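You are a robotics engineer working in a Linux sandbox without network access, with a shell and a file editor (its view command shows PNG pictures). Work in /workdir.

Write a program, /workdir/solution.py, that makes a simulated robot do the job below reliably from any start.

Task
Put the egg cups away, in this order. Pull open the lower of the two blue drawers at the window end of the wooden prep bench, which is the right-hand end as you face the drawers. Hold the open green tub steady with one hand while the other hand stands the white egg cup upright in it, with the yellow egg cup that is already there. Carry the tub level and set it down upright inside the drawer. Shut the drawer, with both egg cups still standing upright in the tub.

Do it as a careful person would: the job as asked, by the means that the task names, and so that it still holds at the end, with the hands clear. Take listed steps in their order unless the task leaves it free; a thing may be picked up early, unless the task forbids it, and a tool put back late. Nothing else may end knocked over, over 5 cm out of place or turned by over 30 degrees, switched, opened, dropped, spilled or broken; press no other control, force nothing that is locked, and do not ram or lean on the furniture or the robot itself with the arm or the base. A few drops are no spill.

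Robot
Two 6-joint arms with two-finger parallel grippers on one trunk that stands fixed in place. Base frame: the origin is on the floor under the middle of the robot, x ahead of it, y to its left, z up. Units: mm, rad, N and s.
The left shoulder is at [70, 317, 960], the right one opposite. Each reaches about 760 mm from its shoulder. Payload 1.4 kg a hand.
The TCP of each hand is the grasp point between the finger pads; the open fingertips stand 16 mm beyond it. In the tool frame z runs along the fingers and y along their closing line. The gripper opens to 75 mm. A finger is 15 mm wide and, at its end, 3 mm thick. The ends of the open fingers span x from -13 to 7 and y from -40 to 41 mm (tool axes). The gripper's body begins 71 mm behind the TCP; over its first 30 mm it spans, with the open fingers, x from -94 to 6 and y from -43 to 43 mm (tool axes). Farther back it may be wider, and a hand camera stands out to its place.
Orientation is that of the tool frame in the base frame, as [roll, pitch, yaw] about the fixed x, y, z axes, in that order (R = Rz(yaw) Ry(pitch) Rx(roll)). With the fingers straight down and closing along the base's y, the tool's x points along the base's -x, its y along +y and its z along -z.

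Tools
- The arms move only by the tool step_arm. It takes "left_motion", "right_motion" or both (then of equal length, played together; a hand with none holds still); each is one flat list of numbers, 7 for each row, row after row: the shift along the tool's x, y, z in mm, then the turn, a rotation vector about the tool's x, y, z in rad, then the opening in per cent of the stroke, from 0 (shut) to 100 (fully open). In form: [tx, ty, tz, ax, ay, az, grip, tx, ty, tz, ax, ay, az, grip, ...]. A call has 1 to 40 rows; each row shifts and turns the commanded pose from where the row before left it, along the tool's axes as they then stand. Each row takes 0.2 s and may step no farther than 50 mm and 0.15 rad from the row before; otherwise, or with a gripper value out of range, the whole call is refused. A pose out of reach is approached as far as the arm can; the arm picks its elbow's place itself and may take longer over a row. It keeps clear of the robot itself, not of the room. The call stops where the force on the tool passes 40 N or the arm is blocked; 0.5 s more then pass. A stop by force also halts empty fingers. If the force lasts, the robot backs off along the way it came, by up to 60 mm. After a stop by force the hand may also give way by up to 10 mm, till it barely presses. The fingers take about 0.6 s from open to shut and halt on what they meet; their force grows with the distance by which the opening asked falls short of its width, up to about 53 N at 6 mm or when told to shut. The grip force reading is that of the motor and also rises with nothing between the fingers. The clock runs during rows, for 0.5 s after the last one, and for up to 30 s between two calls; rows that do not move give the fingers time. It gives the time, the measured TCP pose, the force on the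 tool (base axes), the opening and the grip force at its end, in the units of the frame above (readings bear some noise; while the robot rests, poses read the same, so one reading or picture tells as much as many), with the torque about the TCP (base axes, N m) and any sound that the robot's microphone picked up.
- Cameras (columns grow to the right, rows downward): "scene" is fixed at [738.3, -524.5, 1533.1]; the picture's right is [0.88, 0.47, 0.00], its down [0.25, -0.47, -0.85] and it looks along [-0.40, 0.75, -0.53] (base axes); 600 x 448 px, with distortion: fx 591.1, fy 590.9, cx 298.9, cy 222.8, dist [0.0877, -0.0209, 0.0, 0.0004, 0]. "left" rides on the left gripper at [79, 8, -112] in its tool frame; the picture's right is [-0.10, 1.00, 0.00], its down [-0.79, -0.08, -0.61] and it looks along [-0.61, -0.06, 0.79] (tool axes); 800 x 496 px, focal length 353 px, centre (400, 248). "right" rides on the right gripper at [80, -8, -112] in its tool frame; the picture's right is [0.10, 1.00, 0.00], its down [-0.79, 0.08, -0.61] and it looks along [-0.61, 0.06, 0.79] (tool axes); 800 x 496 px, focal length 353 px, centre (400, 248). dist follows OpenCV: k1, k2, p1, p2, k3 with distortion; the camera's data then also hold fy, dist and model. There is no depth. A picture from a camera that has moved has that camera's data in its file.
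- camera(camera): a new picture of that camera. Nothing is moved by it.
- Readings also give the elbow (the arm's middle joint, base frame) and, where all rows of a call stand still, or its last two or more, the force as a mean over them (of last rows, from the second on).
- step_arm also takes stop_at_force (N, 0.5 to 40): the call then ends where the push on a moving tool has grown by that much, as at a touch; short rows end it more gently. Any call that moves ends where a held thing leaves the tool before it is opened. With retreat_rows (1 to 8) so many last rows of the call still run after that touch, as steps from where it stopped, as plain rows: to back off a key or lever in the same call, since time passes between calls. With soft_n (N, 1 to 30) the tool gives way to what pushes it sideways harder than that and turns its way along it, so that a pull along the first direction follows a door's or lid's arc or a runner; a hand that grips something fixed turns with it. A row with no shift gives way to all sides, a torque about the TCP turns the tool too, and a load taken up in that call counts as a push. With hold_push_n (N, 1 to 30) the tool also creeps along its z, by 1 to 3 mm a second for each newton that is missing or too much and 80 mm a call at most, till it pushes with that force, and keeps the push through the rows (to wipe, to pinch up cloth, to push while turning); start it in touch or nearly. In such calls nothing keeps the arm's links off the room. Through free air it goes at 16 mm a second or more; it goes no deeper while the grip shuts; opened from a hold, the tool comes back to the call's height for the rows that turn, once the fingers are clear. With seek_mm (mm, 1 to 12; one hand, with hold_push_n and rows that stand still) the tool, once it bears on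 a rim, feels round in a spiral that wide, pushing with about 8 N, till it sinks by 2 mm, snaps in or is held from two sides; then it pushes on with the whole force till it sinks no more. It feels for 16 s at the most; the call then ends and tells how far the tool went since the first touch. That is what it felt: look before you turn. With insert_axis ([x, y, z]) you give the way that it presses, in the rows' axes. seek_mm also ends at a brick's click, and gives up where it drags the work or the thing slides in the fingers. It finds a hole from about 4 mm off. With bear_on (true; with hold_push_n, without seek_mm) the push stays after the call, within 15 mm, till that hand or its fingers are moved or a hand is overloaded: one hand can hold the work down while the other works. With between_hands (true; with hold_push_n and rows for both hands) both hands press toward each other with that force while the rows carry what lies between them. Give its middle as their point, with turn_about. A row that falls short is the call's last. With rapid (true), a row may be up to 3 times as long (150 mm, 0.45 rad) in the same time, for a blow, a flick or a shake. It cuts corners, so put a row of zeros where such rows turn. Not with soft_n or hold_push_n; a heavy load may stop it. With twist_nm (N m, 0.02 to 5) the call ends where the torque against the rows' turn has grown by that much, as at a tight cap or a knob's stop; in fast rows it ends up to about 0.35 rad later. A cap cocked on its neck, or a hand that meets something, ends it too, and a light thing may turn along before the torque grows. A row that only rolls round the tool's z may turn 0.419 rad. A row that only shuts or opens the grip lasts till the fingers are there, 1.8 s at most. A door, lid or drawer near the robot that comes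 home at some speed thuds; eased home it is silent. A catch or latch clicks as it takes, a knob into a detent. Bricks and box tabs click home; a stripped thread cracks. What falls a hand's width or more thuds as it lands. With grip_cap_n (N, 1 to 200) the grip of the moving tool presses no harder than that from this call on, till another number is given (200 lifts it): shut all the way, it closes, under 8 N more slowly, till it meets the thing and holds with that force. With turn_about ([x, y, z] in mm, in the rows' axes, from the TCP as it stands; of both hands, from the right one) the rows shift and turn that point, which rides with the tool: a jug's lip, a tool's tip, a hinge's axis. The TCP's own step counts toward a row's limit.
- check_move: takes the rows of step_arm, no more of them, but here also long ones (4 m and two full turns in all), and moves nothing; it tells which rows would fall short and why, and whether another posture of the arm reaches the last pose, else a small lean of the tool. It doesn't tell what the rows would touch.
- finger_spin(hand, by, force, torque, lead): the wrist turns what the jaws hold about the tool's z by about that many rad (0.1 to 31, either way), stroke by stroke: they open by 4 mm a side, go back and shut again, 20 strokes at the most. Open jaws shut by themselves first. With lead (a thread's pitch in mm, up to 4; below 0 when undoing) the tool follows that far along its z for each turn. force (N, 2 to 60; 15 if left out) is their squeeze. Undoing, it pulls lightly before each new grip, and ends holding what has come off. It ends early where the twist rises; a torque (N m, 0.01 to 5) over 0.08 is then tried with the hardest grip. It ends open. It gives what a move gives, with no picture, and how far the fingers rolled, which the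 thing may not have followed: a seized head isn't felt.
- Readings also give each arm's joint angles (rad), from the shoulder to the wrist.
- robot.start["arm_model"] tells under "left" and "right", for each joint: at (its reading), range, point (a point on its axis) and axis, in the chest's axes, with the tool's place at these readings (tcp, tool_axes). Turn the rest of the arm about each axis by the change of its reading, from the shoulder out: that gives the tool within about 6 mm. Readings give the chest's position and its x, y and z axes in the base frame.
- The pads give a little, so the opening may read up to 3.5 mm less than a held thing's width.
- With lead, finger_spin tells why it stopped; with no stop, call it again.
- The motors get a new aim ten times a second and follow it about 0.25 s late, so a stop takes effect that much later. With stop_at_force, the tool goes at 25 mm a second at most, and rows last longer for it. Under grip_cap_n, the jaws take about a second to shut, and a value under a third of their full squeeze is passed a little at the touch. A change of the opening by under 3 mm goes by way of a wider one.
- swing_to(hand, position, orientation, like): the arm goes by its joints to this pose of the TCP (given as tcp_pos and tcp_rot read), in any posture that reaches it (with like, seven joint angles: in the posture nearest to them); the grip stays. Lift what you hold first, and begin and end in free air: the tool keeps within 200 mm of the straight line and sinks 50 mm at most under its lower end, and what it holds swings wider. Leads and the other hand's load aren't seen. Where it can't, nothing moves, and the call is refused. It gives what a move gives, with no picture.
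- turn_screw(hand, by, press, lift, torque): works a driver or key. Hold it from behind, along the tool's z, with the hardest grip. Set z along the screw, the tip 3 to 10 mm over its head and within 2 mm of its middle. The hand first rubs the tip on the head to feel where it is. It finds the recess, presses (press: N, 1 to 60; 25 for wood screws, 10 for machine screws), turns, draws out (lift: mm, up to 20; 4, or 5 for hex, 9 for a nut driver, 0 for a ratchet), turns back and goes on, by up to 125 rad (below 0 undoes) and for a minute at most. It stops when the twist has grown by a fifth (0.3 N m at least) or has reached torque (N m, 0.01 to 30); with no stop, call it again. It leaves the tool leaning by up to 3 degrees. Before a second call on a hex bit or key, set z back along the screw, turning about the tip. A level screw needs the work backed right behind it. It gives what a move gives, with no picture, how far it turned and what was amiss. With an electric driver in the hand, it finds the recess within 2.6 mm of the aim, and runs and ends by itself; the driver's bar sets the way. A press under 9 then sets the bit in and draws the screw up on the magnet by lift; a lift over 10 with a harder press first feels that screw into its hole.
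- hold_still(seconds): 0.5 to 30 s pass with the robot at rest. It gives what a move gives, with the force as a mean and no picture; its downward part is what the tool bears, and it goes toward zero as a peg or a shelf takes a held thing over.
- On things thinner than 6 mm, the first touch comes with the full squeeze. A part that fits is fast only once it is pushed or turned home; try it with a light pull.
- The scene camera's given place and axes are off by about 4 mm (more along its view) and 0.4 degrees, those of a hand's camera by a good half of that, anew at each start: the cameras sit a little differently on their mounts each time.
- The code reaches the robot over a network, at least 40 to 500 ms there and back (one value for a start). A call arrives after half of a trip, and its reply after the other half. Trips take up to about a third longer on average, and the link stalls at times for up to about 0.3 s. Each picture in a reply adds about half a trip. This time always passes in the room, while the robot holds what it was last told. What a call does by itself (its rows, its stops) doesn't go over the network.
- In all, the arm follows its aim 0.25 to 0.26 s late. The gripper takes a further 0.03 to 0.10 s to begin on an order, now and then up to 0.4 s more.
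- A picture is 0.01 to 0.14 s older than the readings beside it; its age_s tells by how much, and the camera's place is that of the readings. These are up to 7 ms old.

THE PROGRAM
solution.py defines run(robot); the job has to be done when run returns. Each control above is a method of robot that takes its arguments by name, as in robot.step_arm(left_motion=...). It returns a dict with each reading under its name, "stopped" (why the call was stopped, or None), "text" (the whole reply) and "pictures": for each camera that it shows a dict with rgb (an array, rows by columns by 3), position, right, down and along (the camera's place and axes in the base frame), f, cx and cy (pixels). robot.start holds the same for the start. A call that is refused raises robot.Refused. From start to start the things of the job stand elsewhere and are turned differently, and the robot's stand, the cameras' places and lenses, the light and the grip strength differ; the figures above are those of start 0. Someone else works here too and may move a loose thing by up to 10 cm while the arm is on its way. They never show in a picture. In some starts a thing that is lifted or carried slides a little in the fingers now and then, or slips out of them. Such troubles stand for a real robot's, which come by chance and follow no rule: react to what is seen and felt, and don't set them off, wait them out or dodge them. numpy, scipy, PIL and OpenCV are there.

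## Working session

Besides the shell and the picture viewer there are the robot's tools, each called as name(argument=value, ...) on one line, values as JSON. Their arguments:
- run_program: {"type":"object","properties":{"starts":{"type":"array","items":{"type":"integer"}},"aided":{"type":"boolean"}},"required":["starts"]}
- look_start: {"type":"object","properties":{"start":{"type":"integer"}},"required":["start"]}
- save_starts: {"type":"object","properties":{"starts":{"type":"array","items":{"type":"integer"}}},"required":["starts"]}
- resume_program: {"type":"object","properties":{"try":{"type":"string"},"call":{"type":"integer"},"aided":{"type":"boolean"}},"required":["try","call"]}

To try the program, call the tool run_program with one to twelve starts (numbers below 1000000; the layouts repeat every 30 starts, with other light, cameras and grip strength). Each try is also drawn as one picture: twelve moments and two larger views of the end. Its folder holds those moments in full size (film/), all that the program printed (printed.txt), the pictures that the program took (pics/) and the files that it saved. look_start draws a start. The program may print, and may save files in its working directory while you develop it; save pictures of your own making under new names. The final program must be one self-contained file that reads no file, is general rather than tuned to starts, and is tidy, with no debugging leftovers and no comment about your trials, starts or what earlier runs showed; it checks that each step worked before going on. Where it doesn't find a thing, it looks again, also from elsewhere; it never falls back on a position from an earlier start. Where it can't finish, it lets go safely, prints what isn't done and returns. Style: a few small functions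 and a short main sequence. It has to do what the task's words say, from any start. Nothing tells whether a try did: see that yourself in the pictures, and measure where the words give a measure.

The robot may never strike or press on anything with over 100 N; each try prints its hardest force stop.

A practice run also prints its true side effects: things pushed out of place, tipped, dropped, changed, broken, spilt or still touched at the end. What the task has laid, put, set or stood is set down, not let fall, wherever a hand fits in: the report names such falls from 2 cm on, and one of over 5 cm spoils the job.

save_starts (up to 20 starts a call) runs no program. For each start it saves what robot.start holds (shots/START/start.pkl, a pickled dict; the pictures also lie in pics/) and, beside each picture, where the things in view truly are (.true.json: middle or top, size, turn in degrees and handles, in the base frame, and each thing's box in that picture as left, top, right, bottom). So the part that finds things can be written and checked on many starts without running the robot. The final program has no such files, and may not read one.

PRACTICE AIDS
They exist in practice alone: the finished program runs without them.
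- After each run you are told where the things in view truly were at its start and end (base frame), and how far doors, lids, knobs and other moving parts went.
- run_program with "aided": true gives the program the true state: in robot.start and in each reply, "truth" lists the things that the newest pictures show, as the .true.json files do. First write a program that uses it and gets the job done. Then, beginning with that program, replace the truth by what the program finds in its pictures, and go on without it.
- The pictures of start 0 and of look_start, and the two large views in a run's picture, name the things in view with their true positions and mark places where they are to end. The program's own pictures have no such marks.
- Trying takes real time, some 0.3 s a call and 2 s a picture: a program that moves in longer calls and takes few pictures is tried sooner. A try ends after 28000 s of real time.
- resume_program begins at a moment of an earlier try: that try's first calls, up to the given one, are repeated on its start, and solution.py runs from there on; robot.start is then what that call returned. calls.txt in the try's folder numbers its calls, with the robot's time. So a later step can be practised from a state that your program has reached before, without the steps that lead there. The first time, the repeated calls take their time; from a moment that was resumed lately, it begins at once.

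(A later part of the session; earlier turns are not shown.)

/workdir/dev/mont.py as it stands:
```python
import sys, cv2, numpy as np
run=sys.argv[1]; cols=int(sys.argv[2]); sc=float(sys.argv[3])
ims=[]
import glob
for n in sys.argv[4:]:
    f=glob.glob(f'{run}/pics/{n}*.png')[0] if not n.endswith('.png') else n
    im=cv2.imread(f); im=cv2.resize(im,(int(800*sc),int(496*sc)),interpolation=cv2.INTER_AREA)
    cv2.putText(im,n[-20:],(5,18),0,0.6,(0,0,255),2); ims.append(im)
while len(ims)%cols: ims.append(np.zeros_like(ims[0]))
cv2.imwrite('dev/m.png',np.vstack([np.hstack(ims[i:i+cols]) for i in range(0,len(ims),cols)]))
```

```bash
cd /workdir; cat solution.py
```

```text
"""Put the egg cups away: open the drawer, fill the tub, stow the tub, shut the drawer.

Units are mm and degrees, poses are 4 x 4 matrices. The bench's frame lies on the floor under the
handle of the shut drawer, the tub's and a cup's under their middles; x points away from the robot.
"""
import contextlib
import itertools

import cv2
import numpy as np
from numpy.linalg import inv, norm
from scipy.spatial import ConvexHull
from scipy.spatial.transform import Rotation

# The shapes of the bench, its drawers, the tub and an egg cup, each in its own frame.
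BENCH_TOP, SLAB_UNDERSIDE, SLAB_FRONT, BENCH_END = 880, 841, 6, -299
FACE_X, LEG_Y, LEG_WIDTH, DRAWER_PITCH = 40, -275, 57, 434
LOWER_BAR, UPPER_BAR, BAR_HALF, BAR_RADIUS = 638, 772, 84, 6
PANEL_BACK, PANEL_BOTTOM, PANEL_TOP, PANEL_HALF = 58, 571, 703, 215
BOX_FRONT, BOX_FLOOR, BOX_TOP = 70, 598, 680
TUB_HALF, TUB_CORNER, TUB_HEIGHT, TUB_FLOOR = np.array([58.0, 83.0]), 18, 55, 4
CUP_RADIUS, CUP_MOUTH, CUP_FOOT, CUP_HEIGHT = 26.3, 22.5, 11.8, 37
CUP_BOWL = (13, 8.5), (18.5, 12), (22, 16), (24.3, 22), (CUP_RADIUS, 36)

# The shapes of a hand, in the tool's frame, and of the plinth that carries the arms.
FINGER = [[x, y, 18] for x in (-8, 8) for y in (-2, 5)] + [[x, y, -62] for x in (-40, 9) for y in (-2, 26)]
PALM = list(itertools.product((-60, 12), (-50, 50), (-60, -100)))
CAMERA = [79, 0, -112]
PLINTH = np.array([[-100, -430, 790], [150, 430, 852]])
SIDE = {"left": 1, "right": -1}
STROKE = 75.0


class Trouble(Exception):
    """A step of the job has not worked."""


def check(condition, trouble):
    if not condition:
        raise Trouble(trouble)


def retry(step, *args, freeing=()):
    """Take a step. Where it does not work, free the hands and take it anew, a few times."""
    for _ in range(4):
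        try:
            return step(*args)
        except Trouble as trouble:
            print("Trying again:", trouble)
            for arm in freeing:
                free(arm)
    return step(*args)


# ---------------------------------------------------------------- poses

def shift(x=0.0, y=0.0, z=0.0):
    pose = np.eye(4)
    pose[:3, 3] = x, y, z
    return pose


def spin(vector):
    pose = np.eye(4)
    pose[:3, :3] = Rotation.from_rotvec(vector, degrees=True).as_matrix()
    return pose


def spin_between(start, end):
    """The rotation vector from one pose to another, in the axes of the first."""
    return Rotation.from_matrix(start[:3, :3].T @ end[:3, :3]).as_rotvec(degrees=True)


def apply(pose, points):
    return np.asarray(points, float) @ pose[:3, :3].T + pose[:3, 3]


def distance(start, end):
    return norm((end - start)[:3, 3])


def upright(point, heading):
    return shift(*point) @ spin([0, 0, heading])


def heading_of(pose):
    return np.degrees(np.arctan2(pose[1, 0], pose[0, 0]))


def tool(point, heading, pitch, roll=0.0):
    """A hand at the point, whose fingers point along the heading and slope down by the pitch."""
    return upright(point, heading) @ spin([0, pitch + 90, 0]) @ spin([0, 0, roll])


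def blend(start, end, part):
    pose = start @ spin(part * spin_between(start, end))
    pose[:3, 3] += part * (end - start)[:3, 3]
    return pose


# ---------------------------------------------------------------- arms

def shoulder(hand):
    return np.array([60.0, 300.0 * SIDE[hand], 960.0])


def bearing(hand, point):
    x, y = (np.asarray(point) - shoulder(hand))[:2]
    return np.degrees(np.arctan2(y, x))


def slack(hand, pose):
    """About how many mm the arm has to spare at the pose: in reach, in its joints, to the plinth."""
    wrist = apply(pose, [-44, 0, -166.3])
    plane = spin([0, 0, bearing(hand, wrist)])[:3, :3]
    across, _, along = (plane.T @ pose[:3, :3]).T
    slope = np.arctan2(along[0], along[2]) % (2 * np.pi)
    knuckle = wrist - 74 * plane @ [np.sin(slope), 0, np.cos(slope)]
    out, _, up = plane.T @ (knuckle - shoulder(hand)) - [20, 0, 0]
    span = np.hypot(out, up)
    bend = np.arccos(np.clip((span ** 2 - 264 ** 2 - 252 ** 2) / (2 * 264 * 252), -1, 1))
    lift = np.arctan2(out, up) - np.arctan2(252 * np.sin(bend), 264 + 252 * np.cos(bend))
    roll = np.arccos(np.clip(across @ [np.cos(slope), 0, -np.sin(slope)], -1, 1))
    spare = min(2.0 - lift, 2.75 - bend, 1.5 - abs(slope - lift - bend - 0.24),
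                1.3 - abs(np.arcsin(np.clip(along[1], -1, 1))), 2.0 - roll)
    hull = np.vstack([apply(pose, [CAMERA] + [[-44, 0, -z] for z in (90, 130, 166)]), (wrist + knuckle) / 2, knuckle])
    gaps = norm(hull - np.clip(hull, *PLINTH), axis=1) - [36, 68, 68, 68, 64, 54]
    return min(516 - span, 200 * spare, gaps.min())


class Arm:
    """One arm. Its poses are the readings, corrected by what its camera has shown of known things."""

    def __init__(self, robot, hand):
        self.robot, self.hand, self.side = robot, hand, SIDE[hand]
        self.home = tool([290, 320 * self.side, 1040], 7 - 8 * self.side, 70)
        self.errors = self.bench_errors = np.eye(4), np.eye(4)  # the newest correction, and that by the whole bench
        self.load, self.rest = None, None  # a held thing's pose in the hand, and where it can be set down
        self.opening = STROKE
        self.take(robot.start)
        self.command = self.reading

    def take(self, reply):
        self.reading = shift(*reply[self.hand + "_tcp_pos"])
        self.reading[:3, :3] = Rotation.from_euler("xyz", reply[self.hand + "_tcp_rot"]).as_matrix()
        self.width = reply[self.hand + "_gripper_width"]

    @property
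    def pose(self):
        return self.errors[0] @ self.reading @ self.errors[1]

    def as_read(self, pose):
        return inv(self.errors[0]) @ pose @ inv(self.errors[1])

    def calibrate(self, seen, true):
        """Correct the arm's poses, given a thing's pose as its camera saw it and as it truly is."""
        pose = true @ inv(seen) @ self.pose
        self.errors = shift(*(pose - self.reading)[:3, 3]), spin(spin_between(self.reading, pose))

    def spare(self, *poses):
        return min(slack(self.hand, self.as_read(pose)) for pose in poses)

    def choose(self, options, poses_for=lambda pose: [pose], spare=18):
        """The first option whose poses are well in reach, or else the one that comes nearest to it."""
        return max(options, key=lambda option: min(spare, self.spare(*poses_for(option))))

    def look(self):
        return View(self.robot.camera(camera=self.hand)["pictures"][self.hand], self)

    def drive(self, knots, speed, rest=1, **options):
        """Lead the command through the knots, starting and ending gently. Tells what ended the move."""
        knots = [self.command, *knots]
        lengths = [max(distance(a, b), 4.5 * norm(spin_between(a, b)), 1e-6) for a, b in zip(knots, knots[1:])]
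        marks = np.cumsum([0] + lengths)
        count = int(np.ceil(marks[-1] / (0.2 * speed)))
        steps = np.array([1 / 3, 2 / 3] + [1] * (count - 1) + [2 / 3, 1 / 3] if count > 1 else [1])
        places = np.interp(np.cumsum(steps) / steps.sum() * marks[-1], marks, range(len(knots)))
        path = [blend(knots[int(p)], knots[min(int(p) + 1, len(lengths))], p % 1) for p in places] + [knots[-1]] * rest
        for first in range(0, len(path), 40):
            rows = []
            for pose in path[first:first + 40]:
                rows += [*(inv(self.command) @ pose)[:3, 3], *np.radians(spin_between(self.command, pose)),
                         100 * self.opening / STROKE]
                self.command = pose
            reply = self.robot.step_arm(**{self.hand + "_motion": [float(x) for x in rows]}, **options)
            self.take(reply)
            if reply["stopped"] or "short" in reply["text"]:
                self.command = self.reading
                return "blocked" if reply["stopped"] else "short"
        return "done"

    def move(self, *goals, speed=150, **options):
        """Move through the goals, leading by as much as the soft joints give at the start."""
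        sag, droop = shift(*(self.command - self.reading)[:3, 3]), spin(spin_between(self.reading, self.command))
        return self.drive([sag @ self.as_read(goal) @ droop for goal in goals], speed, **options)

    def go(self, *goals, speed=150, within=4.0):
        """Move freely through the goals, then make up for what is missed of the last. Tells whether it is there."""
        miss = np.inf
        for _ in range(4):
            if self.move(*goals, speed=speed) == "blocked":
                return False
            goals, before = goals[-1:], miss
            miss = max(distance(goals[0], self.pose), 2 * norm(spin_between(self.pose, goals[0])))
            if miss < within or miss > max(10, 0.85 * before):
                break
        return distance(goals[0], self.pose) < 2 * within + 2

    def press(self, *goals, speed, until=None):
        """Move through the goals against a resistance, then take the strain off where the hand has got to."""
        sag = shift(*(self.command - self.reading)[:3, 3])
        self.move(*goals, speed=speed)
        if until is not None:
            self.move(until, speed=25, stop_at_force=14)
        self.drive([sag @ self.reading], speed)

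    def grip(self, opening, force=200):
        """Set the jaws' opening; 0 squeezes with the force. Tells the width at which they halt."""
        self.opening = opening
        self.drive([self.command], 100, rest=3, grip_cap_n=force)
        return self.width


# ---------------------------------------------------------------- seeing
# A model gives, for an eye in the thing's frame, points on the thing's edges. Each comes with a second
# point further along the edge and with the change of colour from the edge's left to its right.

BLUER, GREENER, WARMER = np.array([-2.0, 0, 2]), np.array([-3.0, 3, 0]), np.array([6.5, 0, -4])
MORE_RED, MORE_BLUE = np.array([4.0, 0, 0]), np.array([0, 0, 4.0])


def edge(start, end, change, count):
    points, way = np.linspace(start, end, count), np.subtract(end, start)
    return np.stack([points, points + way / norm(way), [change] * count], 1)


def loop(half, corner, height):
    """Points round a level rectangle with round corners."""
    angles = np.linspace(0, 2 * np.pi, 48, endpoint=False) + np.pi / 48
    rays = np.stack([np.cos(angles), np.sin(angles)], 1)
    return np.insert(np.sign(rays) * (half - corner) + corner * rays, 2, height, axis=1)


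def outline(points, eye, change, count):
    """The outline of a convex thing as the eye sees it, at even steps, with the outside on its right."""
    rays = (points - eye) / norm(points - eye, axis=1)[:, None]
    axis = rays.mean(0)
    right = np.cross(axis, [0, 0, 1])
    flat = rays @ np.transpose([right, np.cross(right, axis)]) / (rays @ axis)[:, None]
    order = ConvexHull(flat).vertices
    order = [*order, order[0]]
    marks = np.cumsum([0, *norm(np.diff(rays[order], axis=0), axis=1)])
    places = (np.arange(count)[:, None] + [0, 0.2]) * marks[-1] / count
    line = np.stack([np.interp(places, marks, column) for column in points[order].T], -1)
    return np.concatenate([line, np.tile(change, (count, 1, 1))], 1)


def near_side(edges, eye):
    """The edges of a level loop that are turned to the eye."""
    return edges[np.sum(np.cross(edges[:, 1] - edges[:, 0], [0, 0, 1]) * (eye - edges[:, 0]), 1) > 0]


def bar_model(eye, y=0, z=LOWER_BAR, count=24):
    middle, half = np.array([0, y, z]), np.array([0, BAR_HALF, 0])
    side = np.cross(half, eye - middle)
    side *= BAR_RADIUS / norm(side)
    edges = []
    for way in (1, -1):
        edges.append(edge(middle + way * (side - half), middle + way * (side + half), BLUER, count))
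        edges.append(edge(middle + way * (half + side / 2), middle + way * (half - side / 2), BLUER, count // 8))
    return np.vstack(edges)


def bench_model(eye):
    slab = SLAB_FRONT if eye[2] > SLAB_UNDERSIDE else FACE_X
    inner = FACE_X + (LEG_WIDTH if eye[1] > LEG_Y + LEG_WIDTH else 0)
    return np.vstack([
        edge([slab, 700, SLAB_UNDERSIDE], [slab, LEG_Y + 40, SLAB_UNDERSIDE], BLUER, 50),
        edge([FACE_X, -PANEL_HALF, PANEL_BOTTOM], [FACE_X, 700, PANEL_BOTTOM], BLUER, 50),
        edge([FACE_X, LEG_Y, 800], [FACE_X, LEG_Y, 150], BLUER, 36),
        edge([inner, LEG_Y + LEG_WIDTH, 150], [inner, LEG_Y + LEG_WIDTH, 480], BLUER, 12),
        *(bar_model(eye, y, z, 8 if y else 24) for y in (0, DRAWER_PITCH) for z in (LOWER_BAR, UPPER_BAR))])


def panel_model(eye):
    lines = [(FACE_X, PANEL_TOP, MORE_BLUE), (PANEL_BACK, PANEL_TOP, WARMER), (FACE_X, PANEL_BOTTOM, BLUER)]
    return np.vstack([edge([x, -PANEL_HALF, z], [x, PANEL_HALF, z], change, 80)
                      for x, z, change in lines if z == PANEL_TOP or eye[0] < x])


def tub_model(eye):
    shell = np.vstack([loop(TUB_HALF + 2, TUB_CORNER + 2, TUB_HEIGHT), loop(TUB_HALF - 3, 15, 2)])
    mouth = near_side(outline(loop(TUB_HALF, TUB_CORNER, TUB_HEIGHT), eye, MORE_RED, 70), eye)
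    return np.vstack([outline(shell, eye, -GREENER, 110), mouth[mouth[:, 0, 2] < eye[2] - 3]])


def cup_model(eye, outside=WARMER, rim=MORE_BLUE):
    bowl = outline(np.vstack([loop(radius, radius, z) for radius, z in CUP_BOWL]), eye, outside, 60)
    foot = outline(np.vstack([loop(CUP_FOOT, CUP_FOOT, z) for z in (0, 9)]), eye, outside, 24)
    mouth = outline(loop(CUP_MOUTH, CUP_MOUTH, CUP_HEIGHT - 0.5), eye, 0.6 * rim, 40)
    steep = eye[2] > 0.7 * norm(eye[:2])
    return np.vstack([bowl[bowl[:, 0, 2] > 12], foot[foot[:, 0, 2] < (-1 if steep else 4)], near_side(mouth, eye)])


def cup_in_tub_model(eye):
    rim = outline(loop(CUP_RADIUS, CUP_RADIUS, CUP_HEIGHT - 1), eye, -MORE_RED, 44)
    mouth = outline(loop(CUP_MOUTH, CUP_MOUTH, CUP_HEIGHT - 0.5), eye, 0.6 * MORE_RED, 50)
    return np.vstack([rim, near_side(mouth, eye)])


def fallen_cup_model(eye):
    """A cup that lies in the tub, on its bowl and the edge of its foot, with its mouth towards x."""
    lying = shift(-14) @ spin([0, 60, 0]) @ shift(-CUP_FOOT)
    edges = cup_model(apply(inv(lying), eye), -MORE_RED, MORE_RED)
    return np.concatenate([apply(lying, edges[:, :2]), edges[:, 2:]], 1)


class View:
    """A picture without distortion and without the gripper, and the geometry of its camera."""

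    def __init__(self, picture, arm=None):
        correction = arm.pose @ inv(arm.reading) if arm else np.eye(4)
        self.focus, self.eye = picture["f"], apply(correction, picture["position"])
        lens = np.array([[self.focus, 0, picture["cx"]], [0, picture.get("fy", self.focus), picture["cy"]], [0, 0, 1.]])
        self.matrix = lens @ [picture["right"], picture["down"], picture["along"]] @ correction[:3, :3].T
        rgb = cv2.undistort(picture["rgb"].astype(np.float32), lens, np.float64(picture.get("dist", [0] * 5)))
        self.log = np.log(cv2.GaussianBlur(rgb, (0, 0), 0.6) + 15)
        for way in (1, -1) if arm else ():
            finger = [[x, way * (arm.width / 2 + y), z] for x, y, z in FINGER]
            for part in finger, PALM:
                corners = cv2.convexHull(np.int32(self.project(apply(arm.pose, part))))
< truncated lines 332-606 >
... speed=60) and 6 < arm.grip(0) < 36, "the hand missed the drawer")

    def slide(self, hold, goal, speed):
        """Take hold, slide the drawer towards the goal as far as the arm reaches, let go and draw back."""
        arm = self.arm
        try:
            self.take_hold(hold)
            start, path = arm.pose, [hold(pulled) for pulled in np.linspace(self.pulled, goal, 28)[1:]]
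            path = itertools.takewhile(lambda pose: arm.spare(*with_rise(pose)) > 4, path)
            arm.press(*path, speed=speed, until=None if goal else hold(-35))
            self.pulled -= (arm.pose - start)[:3, 3] @ self.bench[:3, 0]
            check(arm.width > 6, "the drawer slipped from the fingers")
            self.lost = self.pulled < 150
        finally:
            arm.grip(37 if hold == self.bar else 56)
            high, near = self.route(arm.pose)
            arm.move(near)
            if self.pulled < 150:
                self.sight()
            arm.move(high)
        check(goal or self.pulled < 7, "the drawer is still ajar")

    def open(self):
        """Pull by the handle till that is too near the robot for the arm, then by the panel."""
        retry(self.slide, self.bar, PULL, 80)
        self.bar_limit = self.pulled
        retry(self.slide, self.panel, PULL, 60)
        self.arm.go(self.arm.home, within=15)
        check(self.pulled > PULL_NEEDED, "the drawer is not open far enough")

    def shut(self):
        """Push by the panel till the handle is in reach, then ease the drawer home by that."""
        retry(self.slide, self.panel, max(self.bar_limit - 75, 175), 55)
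        retry(self.slide, self.bar, 0, 55)
        self.arm.go(self.arm.home, within=15)

    def place_for_tub(self, arm):
        """Where the tub goes: with room for the hand in front of it and behind it, and in the arm's reach."""
        backs = np.linspace((self.pulled - 196) / 2, max(self.pulled - 240, 48), 6)
        hold = wall_grip(arm, shift(), 38) if arm.load is None else inv(arm.load)
        places = [self.bench @ shift(-back, -25, BOX_FLOOR) for back in backs]
        return arm.choose(places, lambda tub: [tub @ hold], spare=25)


# ---------------------------------------------------------------- the tub

def wall_grip(arm, tub, pitch):
    """A pinch on the end wall at the arm's side, as deep as the pitch of the fingers allows."""
    wall = shift(0, (TUB_HALF[1] - 1) * arm.side, np.interp(pitch, (36, 44), (38, 28)))
    return tub @ wall @ spin([-TUB_FLARE * arm.side, 0, 0]) @ tool([0, 0, 0], 0, pitch)


def find_tub(robot, arm, bench):
    """Look for the tub over the drawer: with the fixed camera, else with the arm's."""
    guess, spread = bench @ shift(120, 0, BENCH_TOP), [80, 110, 3, 12, 0.5, 0.5]
    _, tub, matches = fit(View(robot.camera(camera="scene")["pictures"]["scene"]), tub_model, guess, spread, 14)
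    if matches > 0.6:
        return tub
    arm.go(vantage(arm, guess[:3, 3], 420), within=15)
    view = arm.look()
    arm.go(arm.home, within=15)
    return see_tub(view, guess, spread, 14)[1]


def pinch_tub(arm, tub, stow, held=False):
    """Look at the tub from near by, and pinch the end wall on the arm's side."""
    arm.opening = 30
    arm.go(vantage(arm, apply(tub, [-25, 55 * arm.side, 40]), 250, heading_of(tub)), within=10)
    seen, level = see_tub(arm.look(), tub, [40, 40, 8, 8, 3, 3], 16)
    tub = tub if held else level
    arm.calibrate(seen, tub)
    pitch = arm.choose(range(50, 35, -2), lambda p: [wall_grip(arm, pose, p) for pose in (shift(z=35) @ tub, *stow)])
    grip = wall_grip(arm, tub, pitch)
    arm.go(shift(z=44) @ grip @ shift(z=-25))
    arm.calibrate(see_tub(arm.look(), tub, [7, 7, 6, 2.5, 2, 2], 9)[0], tub)
    arm.go(shift(z=8) @ grip @ shift(z=-25), grip, speed=50, within=3)
    take_up(arm, tub, 200, (1, 6))


def follow_tub(arm):
    """See how far the tub has slid down in the fingers, and allow for that. Infinite where it hangs askew."""
    held = arm.pose @ arm.load
    seen, _, matches = fit(arm.look(), tub_model, held, [9, 6, 16, 1.5, 1, 1], 14, arm.pose[:3, 3])
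    slid = (held - seen)[2, 3] if matches > 0.65 else np.inf
    if 6 < slid < np.inf:
        arm.load = inv(arm.pose) @ shift(*(seen - held)[:3, 3]) @ held
    return slid


def level_tub(holder, other):
    """Look at the held tub with the other hand, and turn it level if it has swung. Correct that arm's poses by it."""
    for _ in range(3):
        tub, other.errors, other.opening = holder.pose @ holder.load, other.bench_errors, STROKE
        other.go(vantage(other, apply(tub, [0, 30 * other.side, 40]), 235), within=10)
        view, guesses = other.look(), [tub @ shift(z=-abs(swing)) @ spin([0, swing, 0]) for swing in (0, -18, 18)]
        fits = [fit(view, tub_model, guess, [28, 28, 14, 4, 4, 4], 18, tub[:3, 3]) for guess in guesses]
        seen, _, matches = ranked(fits)[0]
        check(matches > 0.65, "the tub is not seen in the hand")
        swing = spin_between(tub, seen)[1]
        if abs(swing) < 5:
            other.calibrate(seen, tub)
            return tub
        other.go(other.home, within=15)
        holder.load = spin([0, swing, 0]) @ holder.load
        carry(holder, tub, speed=50)
        follow_tub(holder)
    raise Trouble("the tub does not stay level in the hand")


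def hand_over(giver, taker, place, stow):
    """The taker pinches the tub's free end at the place, and the giver lets go."""
    follow_tub(giver)
    level_tub(giver, taker)
    taker.go(taker.home, within=15)
    carry(giver, place)
    pinch_tub(taker, giver.pose @ giver.load @ spin([TUB_DROOP * giver.side, 0, 0]), [stow], held=True)
    giver.grip(30)
    giver.load, taker.rest = None, taker.choose([giver.rest, stow], lambda tub: [tub @ inv(taker.load)], spare=0)
    giver.move(shift(z=8) @ giver.pose @ shift(z=-30), shift(z=55) @ giver.pose @ shift(z=-70), speed=70)
    giver.go(giver.home, within=15)


def fetch_tub(robot, left, right, bench, stow):
    """Bring the tub, firmly in the right hand, to where both hands reach it."""
    handover, meeting = clear_of(bench, HANDOVER, 120), clear_of(bench, MEETING, 120)
    tub = find_tub(robot, left, bench)
    arm = max((right, left), key=lambda arm: min(0, arm.spare(wall_grip(arm, tub, 36))))
    pinch_tub(arm, tub, [stow] if arm is right else [])
    lifted = shift(z=25) @ arm.rest
    carry(arm, lifted)
    check(follow_tub(arm) < 9, "the tub has slid in the fingers")
    if arm is left:
        carry(left, lifted @ shift(x=-150), handover)
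        hand_over(left, right, handover, stow)
        lifted = handover
    carry(right, lifted @ shift(x=-60), shift(z=(handover - meeting)[2, 3]) @ meeting, meeting)
    for _ in range(3):
        if follow_tub(right) < TUB_SLIP:
            return
        hand_over(right, left, handover, stow)
        hand_over(left, right, handover, stow)
        carry(right, meeting)
    raise Trouble("the tub keeps sliding in the fingers")


def look_into(arm, tub, pose):
    """Look into the tub from the pose. Gives the view, and the tub as seen and as it stands."""
    arm.opening = STROKE
    arm.go(pose, within=10)
    view = arm.look()
    return view, *see_tub(view, tub, [18, 18, 12, 4, 3, 3], 14)


def cups_in(view, tub, model, least, places=(YELLOW_PLACE, WHITE_PLACE), turns=(0,)):
    """The cups of the model's kind that are seen near the places in the tub, and how well, the plainest first."""
    guesses = [tub @ place @ spin([0, 0, turn]) for place in places for turn in turns]
    fits = ranked(fit(view, model, guess, [17, 13, 1, 20, 0.01, 0.01], 7) for guess in guesses)
    return [(cup, matches) for cup, _, matches in fits if matches > least]


def apart(cup, other):
    return distance(cup, other) > 1.5 * CUP_RADIUS


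def raise_cup(arm, tub, cup):
    """Put a fingertip into the mouth of a cup that lies so in the tub, and sweep its rim back till it stands."""
    tips = apply(cup, [[15, 0, 36], [-34, 0, 36]])
    start, end = (tub @ tool(tip, 0, 62 - tip[0] / 4, 90 * arm.side) @ shift(z=-16) for tip in tips)
    arm.grip(2)
    check(arm.go(shift(z=40) @ start, speed=60, within=6), "the fallen egg cup cannot be reached")
    arm.go(start, speed=40, within=3)
    arm.go(end, speed=25, within=3)
    arm.move(shift(z=50) @ arm.pose, speed=50)


def check_cups(arm, tub, vantages):
    """See from the next vantage that two cups stand upright in the tub. Raise one that has fallen over."""
    view, seen, tub = look_into(arm, tub, next(vantages))
    standing = cups_in(view, seen, cup_in_tub_model, 0.75)
    for cup, matches in cups_in(view, seen, fallen_cup_model, 0.85, turns=range(0, 360, 45)):
        if all(apart(cup, other) or rival < matches - 0.1 for other, rival in standing):
            arm.calibrate(seen, tub)
            raise_cup(arm, tub, inv(seen) @ cup)
            raise Trouble("an egg cup had fallen over in the tub")
    check(len(standing) == 2 and apart(standing[0][0], standing[1][0]), "two upright egg cups are not seen in the tub")


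def check_stowed(drawer, tub):
    """Look into the drawer with the arm that works it: steeply, since from aslant a fallen cup may seem to stand."""
    arm, middle = drawer.arm, tub @ shift(z=40)
    arm.errors = drawer.errors
    slant = vantage(arm, middle[:3, 3], 260, heading_of(tub), (76, 72, 68), 90 * arm.side)
    vantages = [middle @ spin([lean * arm.side, 0, 0]) @ inv(middle) @ slant for lean in (18, 10, 14)]
    arm.move(shift(z=150) @ slant)
    retry(check_cups, arm, tub, itertools.cycle(vantages))
    arm.move(shift(z=150) @ slant)


def stow_tub(arm, drawer):
    """Carry the tub level to the open drawer, set it down there, and see that the cups stand."""
    if arm is drawer.arm:
        arm.errors = drawer.errors[0], arm.errors[1]
    stow = drawer.place_for_tub(arm)
    clear = clear_of(drawer.bench, stow, 95)
    carry(arm, clear @ shift(-15, 0, MEETING[2, 3] - BOX_FLOOR), clear @ shift(z=110), stow @ shift(z=50), within=15)
    follow_tub(arm)
    set_down(arm, stow, 30)
    arm.move(shift(z=50) @ clear @ inv(stow) @ arm.pose, speed=70)
    arm.go(shift(z=120) @ arm.pose, arm.home, within=15)
    check_stowed(drawer, stow)


# ---------------------------------------------------------------- the white cup

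def find_cup(arm, bench):
    """Look over the bench till the white cup is plain to see; else take what is most like it."""
    cup, best = None, 0.6
    for place in (75, 250), (220, 190), (70, 90), (70, 420), (110, -100):
        arm.go(vantage(arm, apply(bench, [*place, BENCH_TOP + CUP_HEIGHT]), 350, pitches=range(58, 45, -3)), within=15)
        view = arm.look()
        for spot in itertools.islice(cup_spots(view, bench), 4):
            _, level, likeness = see_cup(view, spot, 12)
            if likeness > 0.9:
                return level
            if likeness > best:
                cup, best = level, likeness
    check(cup is not None, "the white egg cup was not found")
    return cup


def cup_grip(arm, cup):
    """A grip across the cup's bowl, flatter for a far cup."""
    point = apply(cup, [0, 0, CUP_PINCH])
    return arm.choose([tool(point, bearing(arm.hand, point), pitch) for pitch in range(50, 35, -1)], spare=10)


def sight_cup(arm, pose, cup, spread, leeway=16):
    """Look at the cup from the pose, and correct the arm's poses by it. Its x then points away from the arm.

    Within the leeway of where the cup is expected, a weaker likeness will do."""
    arm.go(pose, within=8)
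    seen, level, likeness = see_cup(arm.look(), cup, spread)
    check(likeness > (0.5 if distance(seen, cup) < leeway else 0.7), "the white egg cup is not where it was")
    arm.calibrate(seen, level)
    return upright(level[:3, 3], bearing(arm.hand, level[:3, 3]))


def draw_nearer(arm, cup, by):
    """Lay the back of a finger right across the mouth of a far cup, and slide the cup towards the arm."""
    lays = (25, 15), (24, 12), (24, 10), (21, 10), (18, 10)
    rests = [tool([ahead, -2, CUP_HEIGHT + 7], -10, pitch, 90) for ahead, pitch in lays]
    arm.grip(6)
    cup = sight_cup(arm, cup @ shift(-52, 0, 30) @ rests[0], cup, 12)
    rest = arm.choose(rests, lambda rest: [cup @ rest], spare=3)
    check(arm.spare(cup @ rest) > -3, "the white egg cup is out of reach")
    arm.move(cup @ shift(-6, 0, 22) @ rest, cup @ shift(z=14) @ rest, speed=50)
    touch_down(arm, [0, 0, -6], 8)
    arm.drive([shift(*-by * cup[:3, 0]) @ arm.command], 35)
    arm.move(shift(z=70) @ arm.pose, speed=50)


def fetch_cup(arm, bench):
    """Find the white cup, slide it nearer if it is out of reach, and grip it."""
    for _ in range(3):
        arm.opening = STROKE
        cup = find_cup(arm, bench)
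        near = vantage(arm, apply(cup, [0, 0, CUP_HEIGHT]), 210, pitches=range(58, 45, -3))
        cup = sight_cup(arm, near, cup, 14, leeway=0)
        if arm.spare(cup_grip(arm, cup)) > 9:
            break
        draw_nearer(arm, cup, min(95, (inv(bench) @ cup)[0, 3] - 45))
    cup = sight_cup(arm, shift(z=12) @ cup_grip(arm, cup) @ shift(z=-35), cup, 6)
    grip = cup_grip(arm, cup)
    arm.go(shift(z=12) @ grip @ shift(z=-35), grip, speed=50, within=2.5)
    take_up(arm, cup, 25, (42, 58))


def stand_cup(left, right, bench):
    """The left hand stands the white cup in the tub, which the right holds still."""
    tub = level_tub(right, left)
    errors, left.errors = left.errors, left.bench_errors
    fetch_cup(left, bench)
    left.errors = errors
    place = tub @ WHITE_PLACE @ spin([0, 0, bearing("left", tub[:3, 3]) - heading_of(tub)])
    carry(left, left.pose @ left.load @ shift(-12, 0, 28), shift(z=95) @ place, shift(z=70) @ place, within=12)
    left.calibrate(see_tub(left.look(), tub, [12, 12, 10, 3, 2.5, 2.5], 12)[0], tub)
    set_down(left, place, 12)
    looks = (look_into(left, tub, vantage(left, apply(tub, [0, 0, 40]), away)) for away in (260, 330))
    stands = any(cups_in(view, seen, cup_in_tub_model, 0.65, [WHITE_PLACE]) for view, seen, _ in looks)
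    check(stands, "the white egg cup is not seen upright in the tub")
    left.go(left.home, within=15)


# ---------------------------------------------------------------- the job

def run(robot):
    arms = left, right = Arm(robot, "left"), Arm(robot, "right")
    undone = ["opening the drawer", "standing the egg cup in the tub", "stowing the tub", "shutting the drawer"]
    try:
        bench = find_bench(arms)
        drawer = Drawer(arms, bench)
        drawer.open()
        undone.pop(0)
        retry(fetch_tub, robot, left, right, bench, drawer.place_for_tub(right), freeing=(right, left))
        retry(stand_cup, left, right, bench, freeing=[left])
        undone.pop(0)
        stow_tub(right, drawer)
        undone.pop(0)
        drawer.shut()
    except (Trouble, robot.Refused) as trouble:
        print(f"Stopped: {trouble}. Not done: {', '.join(undone)}.")
        for arm in arms:
            with contextlib.suppress(Trouble, robot.Refused):
                free(arm)
```

View /workdir/runs/047_start2011/film.png

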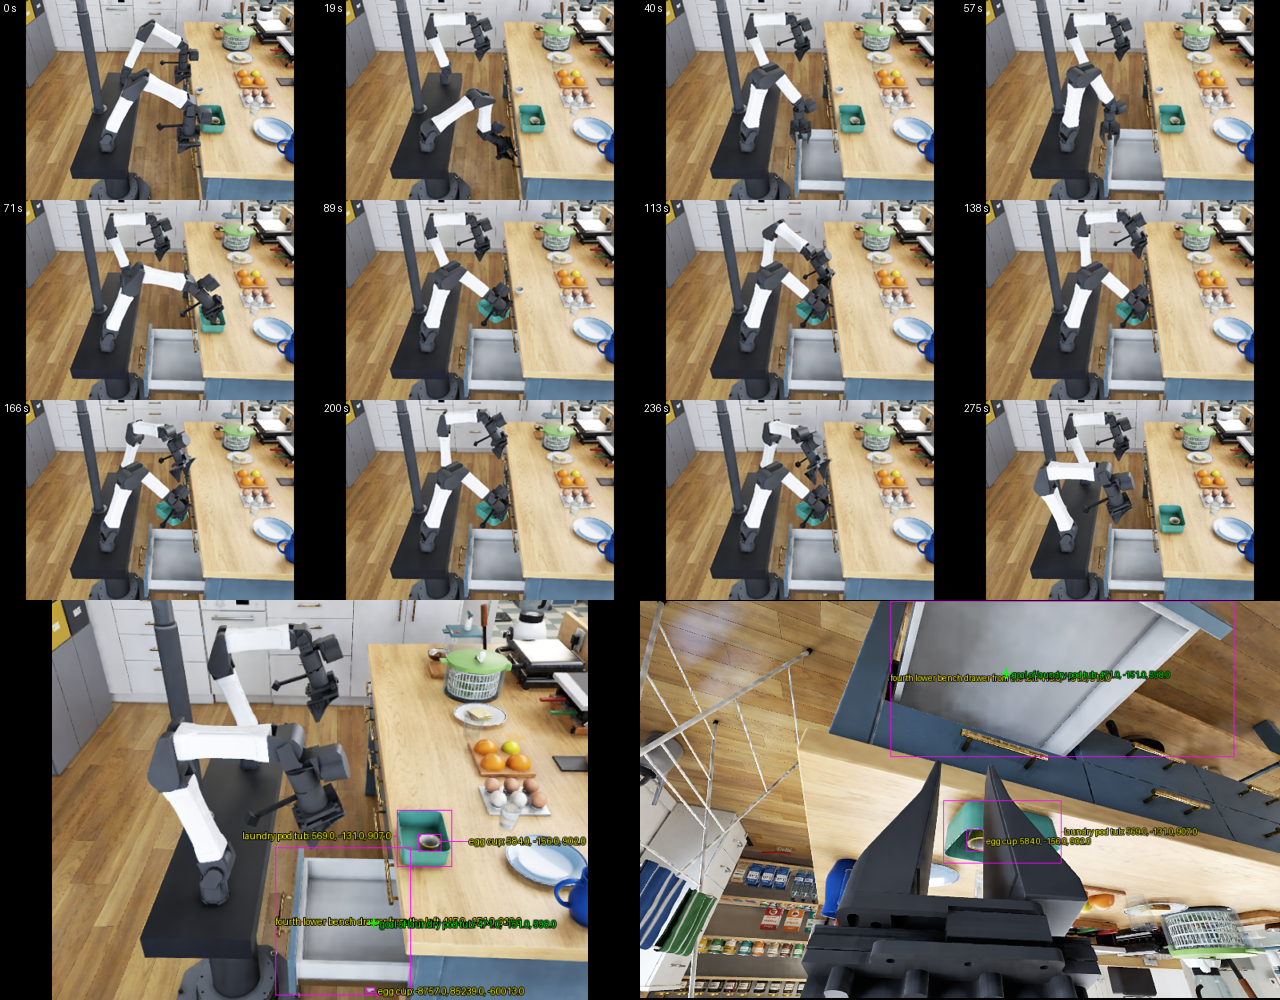

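```bash
cd /workdir; sed -n 330,608p solution.py; python dev/mont.py runs/047_start2011 2 0.9 061 063 066 068 079 081
```

```text
            for part in finger, PALM:
                corners = cv2.convexHull(np.int32(self.project(apply(arm.pose, part))))
                cv2.fillConvexPoly(self.log, corners, [np.nan] * 3)

    def project(self, points):
        rays = (points - self.eye) @ self.matrix.T
        return rays[..., :2] / np.maximum(rays[..., 2:], 1)

    def across(self, poses, edges):
        """The pixels of the edges' points at the poses, and the directions to the edges' right, as complex numbers."""
        cameras = np.float32(self.matrix @ (shift(*-self.eye) @ poses)[:, :3])
        points = np.float32(np.insert(edges[:, :2], 3, 1, axis=2)).transpose(1, 2, 0)
        here, ahead = ((rays[:, 0] + 1j * rays[:, 1]) / np.maximum(rays[:, 2], 1) for rays in cameras @ points[:, None])
        return here, 1j * (ahead - here) / (abs(ahead - here) + 1e-9)

    def colours(self, pixels):
        """The logarithms of red, green and blue at the pixels; nan where hidden."""
        columns, rows = np.float32([pixels.real, pixels.imag])
        return cv2.remap(self.log, columns, rows, cv2.INTER_LINEAR, borderValue=[np.nan] * 3)

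    def contrast(self, pixels, step, edges):
        """How much the colour changes across the pixels as it should at the edges."""
        change = self.colours(pixels + step) - self.colours(pixels - step)
        return np.einsum("knc,nc->kn", change, np.float32(edges[:, 2]))


def varied(guess, pivot, changes):
    """The guess changed by x, y, z, a turn about itself, and two tilts about the pivot."""
    changes = np.atleast_2d(changes)
    turns = Rotation.from_rotvec(changes[:, 3:4] * [0, 0, 1], degrees=True)
    tilts = Rotation.from_rotvec(changes[:, [4, 5, 5]] * [1, 1, 0], degrees=True)
    poses = np.tile(guess, (len(changes), 1, 1))
    poses[:, :3, :3] = (tilts * turns).as_matrix() @ guess[:3, :3]
    poses[:, :3, 3] = pivot + tilts.apply(guess[:3, 3] + changes[:, :3] - pivot)
    return poses


def drawn(view, posed, change, edges):
    """The edges' pixels and normals at a change of the pose, and how far its six parts move them across."""
    pixels, normals = view.across(posed(change + 0.02 * np.eye(7, 6, -1)), edges)
    return pixels[0], normals[0], ((pixels[1:] - pixels[0]) * normals[0].conj()).real / 0.02


def search(view, model, posed, grain):
    """Try many changes of the pose, ever nearer the best. Gives that, the last blur, and the pixels to a mm."""
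    random, best = np.random.default_rng(0), np.zeros((1, 6))
    for stage, fineness in enumerate([1, 0.7, 0.5, 0.4, 0.3, 0.22, 0.16, 0.1]):
        eye = apply(inv(posed(best[0])[0]), view.eye)
        edges = model(eye)
        scale = view.focus / norm(edges[:, 0].mean(0) - eye)
        blur = float(max(grain * fineness * scale, 1.2))
        pixels, _, slopes = drawn(view, posed, best[0], edges)
        slopes = slopes[:, ~np.isnan(view.colours(pixels[None])[0, :, 0])] / (0.4 * blur)
        scatter = inv(slopes @ slopes.T / max(slopes.shape[1], 1) + 1.5 * np.eye(6)) if stage else np.eye(6)
        steps = random.multivariate_normal(np.zeros(6), scatter, 900 if stage else 6000)
        trials = np.vstack([best, random.choice(best, len(steps)) + steps])
        pixels, normals = view.across(posed(trials), edges)
        scores = np.nan_to_num(np.tanh(view.contrast(pixels, blur * normals, edges))).mean(1)
        best = trials[np.argsort(0.004 * np.sum(trials ** 2, 1) - scores)[:30]]
    return best[0], blur, scale


def snap(view, model, posed, change, blur, scale):
    """Draw the model's edges onto the picture's. Gives the change of the pose, and the share that match."""
    for reach in np.array([4, 2, 1, 1]) * np.clip(blur / 3, 0.7, 2.5) + 0.5:
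        edges, steps = model(apply(inv(posed(change)[0]), view.eye)), np.linspace(-reach, reach, 21)
        pixels, normals, slopes = drawn(view, posed, change, edges)
        profiles = view.contrast(pixels + steps[:, None] * normals, max(1, 0.6 * scale) * normals, edges)
        shown, profiles = ~np.isnan(profiles).any(0), np.nan_to_num(profiles)
        weights = np.clip(profiles - 0.7 * profiles.max(0), 0, None) + 1e-9
        misses, sure = steps @ weights / weights.sum(0), shown & (profiles.max(0) > 0.25)
        for _ in range(3):
            trust = sure / (1 + (3 * misses / reach) ** 2)
            step = inv(slopes * trust @ slopes.T + 2 * np.eye(6)) @ (slopes * trust @ misses - 2 * change)
            change, misses = change + step, misses - step @ slopes
    return change, np.sum(sure & (abs(misses) < max(1.5, 1.2 * scale))) / max(shown.sum(), 0.35 * len(edges))


def fit(view, model, guess, spread, grain, pivot=None):
    """Find the model within about the spread of the guess, beginning with steps of the grain's size.

    Gives the pose as seen, that pose without tilt and change of height, and the share of edges that match."""
    def posed(changes):
        return varied(guess, view.eye if pivot is None else pivot, changes * np.array(spread, float))

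    change, matches = snap(view, model, posed, *search(view, model, posed, grain))
    return (*posed(change * [[1] * 6, [1, 1, 0, 1, 0, 0]]), matches)


def ranked(fits):
    return sorted(fits, key=lambda found: -found[2])


def see_tub(view, guess, spread, grain):
    """The tub near the guess: as seen, and as it stands level."""
    seen, level, matches = ranked(fit(view, tub_model, guess, spread, size) for size in (grain, 0.6 * grain))[0]
    check(matches > 0.65, "the tub is not where it should be")
    return seen, level


def hollowness(view, mouths):
    """How much each point looks like the middle of a white cup's mouth: grey, and darker than all round it."""
    ring = Rotation.from_rotvec(np.outer(range(0, 360, 30), [0, 0, 1]), degrees=True).apply([1, 0, 0])
    inside, rim, around = (view.colours(view.project(mouths[:, None] + size * ring) @ [1, 1j]) for size in (11, 27, 40))
    grey = np.nan_to_num(np.interp(np.ptp(inside, axis=2).max(1), (0.3, 0.9), (1, 0)))
    wood = np.mean((around @ BLUER < -0.3) | (around[..., 0] > 5.5), 1)
    depths = np.nan_to_num(np.minimum(rim, around)[..., 0] - inside[..., 0].mean(1, keepdims=True))
    return grey * wood * np.clip(np.sort(depths, 1)[:, 1:4].mean(1), 0, 0.8)


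def cup_spots(view, bench):
    """The places on the bench where a white cup may stand, the likeliest first."""
    mouths = apply(bench, np.mgrid[15:330:3, BENCH_END:600:3, :1].reshape(3, -1).T + [0, 0, BENCH_TOP + CUP_HEIGHT])
    scores = hollowness(view, mouths)
    while scores.max() > 0.09:
        mouth = mouths[scores.argmax()]
        scores[norm(mouths - mouth, axis=1) < 2 * CUP_RADIUS] = 0
        yield shift(*mouth) @ shift(z=-CUP_HEIGHT)


def see_cup(view, guess, spread):
    """The white cup near the guess: as seen, as it stands on the bench, and how much it looks like one."""
    seen, level, matches = fit(view, cup_model, guess, [spread, spread, 5, 1, 1, 1], 3 + spread / 4)
    mouths = apply(seen, np.mgrid[-9:10:3, -9:10:3, :1].reshape(3, -1).T + [0, 0, CUP_HEIGHT])
    return seen, level, matches + hollowness(view, mouths).max() if matches > 0.25 else 0


# ---------------------------------------------------------------- handling

PULL, PULL_NEEDED = 395, 275  # how far the drawer is pulled if the arm reaches, and at the least
TUB_FLARE, TUB_DROOP, TUB_SLIP = 4.5, 2.5, 16  # its walls' lean, its lean in a hand, the slide that needs a new grip
CUP_PINCH = 32  # the height at which a cup is gripped
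YELLOW_PLACE, WHITE_PLACE = shift(0, -25, TUB_FLOOR), shift(-4, 46, TUB_FLOOR)
AHEAD = upright([520, 80, 0], 15)  # the middle of the region that is searched for the bench
HANDOVER, MEETING = upright([450, 40, 905], 5), upright([450, 0, 815], 40)  # where both hands reach the held tub


def vantage(arm, point, away, heading=None, pitches=range(58, 31, -3), roll=0):
    """A pose from which the hand's camera sees the point clear of the fingers, from about so far away."""
    heading = bearing(arm.hand, point) if heading is None else heading
    return arm.choose([tool(point, heading, pitch, roll) @ shift(0.34 * far - 79, -8 * arm.side, 112 - 0.94 * far)
                       for far in range(away, away + 260, 25) for pitch in pitches])


def clear_of(bench, pose, gap):
    """The pose, drawn back if need be to the gap's distance from the bench's front."""
    return shift(*min(0, -gap - (inv(bench) @ pose)[0, 3]) * bench[:3, 0]) @ pose


def take_up(arm, thing, force, widths):
    """Shut the jaws on a thing that stands at the given pose."""
    load = inv(arm.pose) @ thing
    check(widths[0] < arm.grip(0, force) < widths[1], f"the {arm.hand} hand has missed its grip")
    arm.load, arm.rest = load, thing


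def carry(arm, *poses, speed=90, within=6):
    """Take the held thing through the poses."""
    width = arm.width
    arm.go(*[pose @ inv(arm.load) for pose in poses], speed=speed, within=within)
    if arm.width < max(1, 0.65 * width):
        arm.load = None
        raise Trouble(f"what the {arm.hand} hand held has slipped out")


def touch_down(arm, step, count):
    """Lower the hand in steps till it no longer follows. Gives the command that takes the strain off again."""
    sag = shift(*(arm.command - arm.reading)[:3, 3])
    for _ in range(count):
        arm.drive([shift(*step) @ arm.command], 30)
        if (sag @ arm.reading - arm.command)[2, 3] > 7:
            break
    return sag @ arm.reading


def set_down(arm, place, margin):
    """Lower the held thing, from the margin on by touch. Let go and rise clear."""
    carry(arm, shift(z=50) @ place, shift(z=margin) @ place, speed=55, within=margin / 4)
    arm.drive([touch_down(arm, place[:3, :3] @ [-1.5, 0, -6], int(0.35 * margin))], 30)
    arm.grip(max(24, arm.width + 9))
    arm.load = None
    arm.move(shift(z=50) @ arm.pose @ shift(z=-10), speed=55)


def free(arm):
    """Set down what the hand holds, and bring the hand home."""
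    if arm.load is not None and arm.width > 1:
        held = arm.pose @ arm.load
        carry(arm, *[shift(z=BENCH_TOP + 45 - pose[2, 3]) @ pose @ shift(-15) for pose in (held, arm.rest)])
        set_down(arm, arm.rest, 24)
    elif arm.opening == 0:
        arm.grip(30 if arm.width < 20 else STROKE)
    arm.load = None
    arm.go(shift(z=max(0, 1000 - arm.pose[2, 3])) @ arm.pose @ shift(z=-20), arm.home, within=15)


# ---------------------------------------------------------------- the drawer

def find_bench(arms):
    """Find the bench's front with both hands' cameras, and bring the arms' poses into agreement by it."""
    for turn in 0, 20, -20:
        for arm in arms:
            lookout = shift(x=abs(turn)) @ arm.home @ spin([0, 0, turn])
            arm.go(shift(z=0 if turn else 110) @ arm.pose, lookout, within=15)
        fits = [fit(arm.look(), bench_model, AHEAD, [70, 220, 7, 22, 2.5, 2.5], 40) for arm in arms]
        (_, first, _), (_, second, _) = fits
        if min(matches for *_, matches in fits) > 0.6 and distance(first, second) < 110:
            bench = blend(first, second, 0.5)
            for arm, (seen, *_) in zip(arms, fits):
                arm.calibrate(seen, bench)
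                arm.bench_errors = arm.errors
            return bench
    raise Trouble("the bench's drawers were not found")


def with_rise(grip):
    """A grip, and the poses by which the hand rises clear of it."""
    return [shift(x=0.15 * rise, z=rise) @ grip for rise in (0, 50, 100)]


class Drawer:
    """The lower drawer at the bench's right-hand end, worked by the nearer arm."""

    def __init__(self, arms, bench):
        self.arm = min(arms, key=lambda arm: norm(bench[:3, 3] - shoulder(arm.hand)))
        self.bench, self.pulled, self.bar_limit, self.errors, self.lost = bench, 0, PULL, self.arm.errors, False

    def grip_at(self, point, pitches):
        grips = [self.bench @ tool(point, 0, pitch, 90 * self.arm.side) for pitch in pitches]
        return self.arm.choose(grips, with_rise, spare=32)

    def bar(self, pulled):
        return self.grip_at([-pulled, 0, LOWER_BAR], range(42, int(np.clip(43 + pulled / 3, 43, 95)), 2))

    def panel(self, pulled):
        return self.grip_at([(FACE_X + BOX_FRONT) / 2 - pulled, -45, BOX_TOP + 2], range(86, 97, 2))

    def route(self, grip):
        """The way down to a grip: from the front while the drawer is nearly shut, else from above."""
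        if self.pulled < 150:
            return self.bench @ tool([-170, 0, 900], 0, 65, 63 * self.arm.side), grip @ shift(z=-120)
        return shift(x=50, z=270) @ grip, with_rise(grip)[-1]

    def sight(self):
        """Correct the arm's poses by the look of the bench's front, and see how far the handle is out."""
        view = self.arm.look()
        seen, _, matches = fit(view, bench_model, self.bench, [14, 14, 8, 3, 3, 3], 14)
        check(matches > 0.45, "the bench's front is not where it should be")
        self.arm.calibrate(seen, self.bench)
        self.errors = self.arm.errors
        if self.lost:
            bar, _, matches = fit(view, bar_model, seen @ shift(-self.pulled), [30, 30, 0.5, 0.3, 0.1, 0.1], 6)
            check(matches > 0.5, "the drawer's handle was not found")
            self.pulled, self.lost = -(inv(seen) @ bar)[0, 3], False

    def measure(self):
        """See how far the drawer's front is out."""
        guess = self.bench @ shift(-self.pulled)
        seen, _, matches = fit(self.arm.look(), panel_model, guess, [25, 20, 5, 1, 1.5, 1.5], 12)
        check(matches > 0.45, "the drawer's front was not found")
        self.pulled, self.lost = FACE_X - apply(inv(self.bench) @ seen, [FACE_X, 0, PANEL_TOP])[0], False

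    def take_hold(self, hold):
        """Look at the drawer, and grip it by its bar or over its front panel."""
        arm = self.arm
        arm.errors, arm.opening = self.errors, 38 if hold == self.bar else 62
        arm.move(*self.route(hold(self.pulled)))
        if self.pulled < 150:
            self.sight()
        else:
            self.measure()
        grip = hold(self.pulled)
        arm.go(grip @ shift(z=-45), speed=80)
        if self.pulled < 150:
            self.sight()
        self.lost = True
        check(arm.go(grip, speed=60) and 6 < arm.grip(0) < 36, "the hand missed the drawer")

    def slide(self, hold, goal, speed):
```

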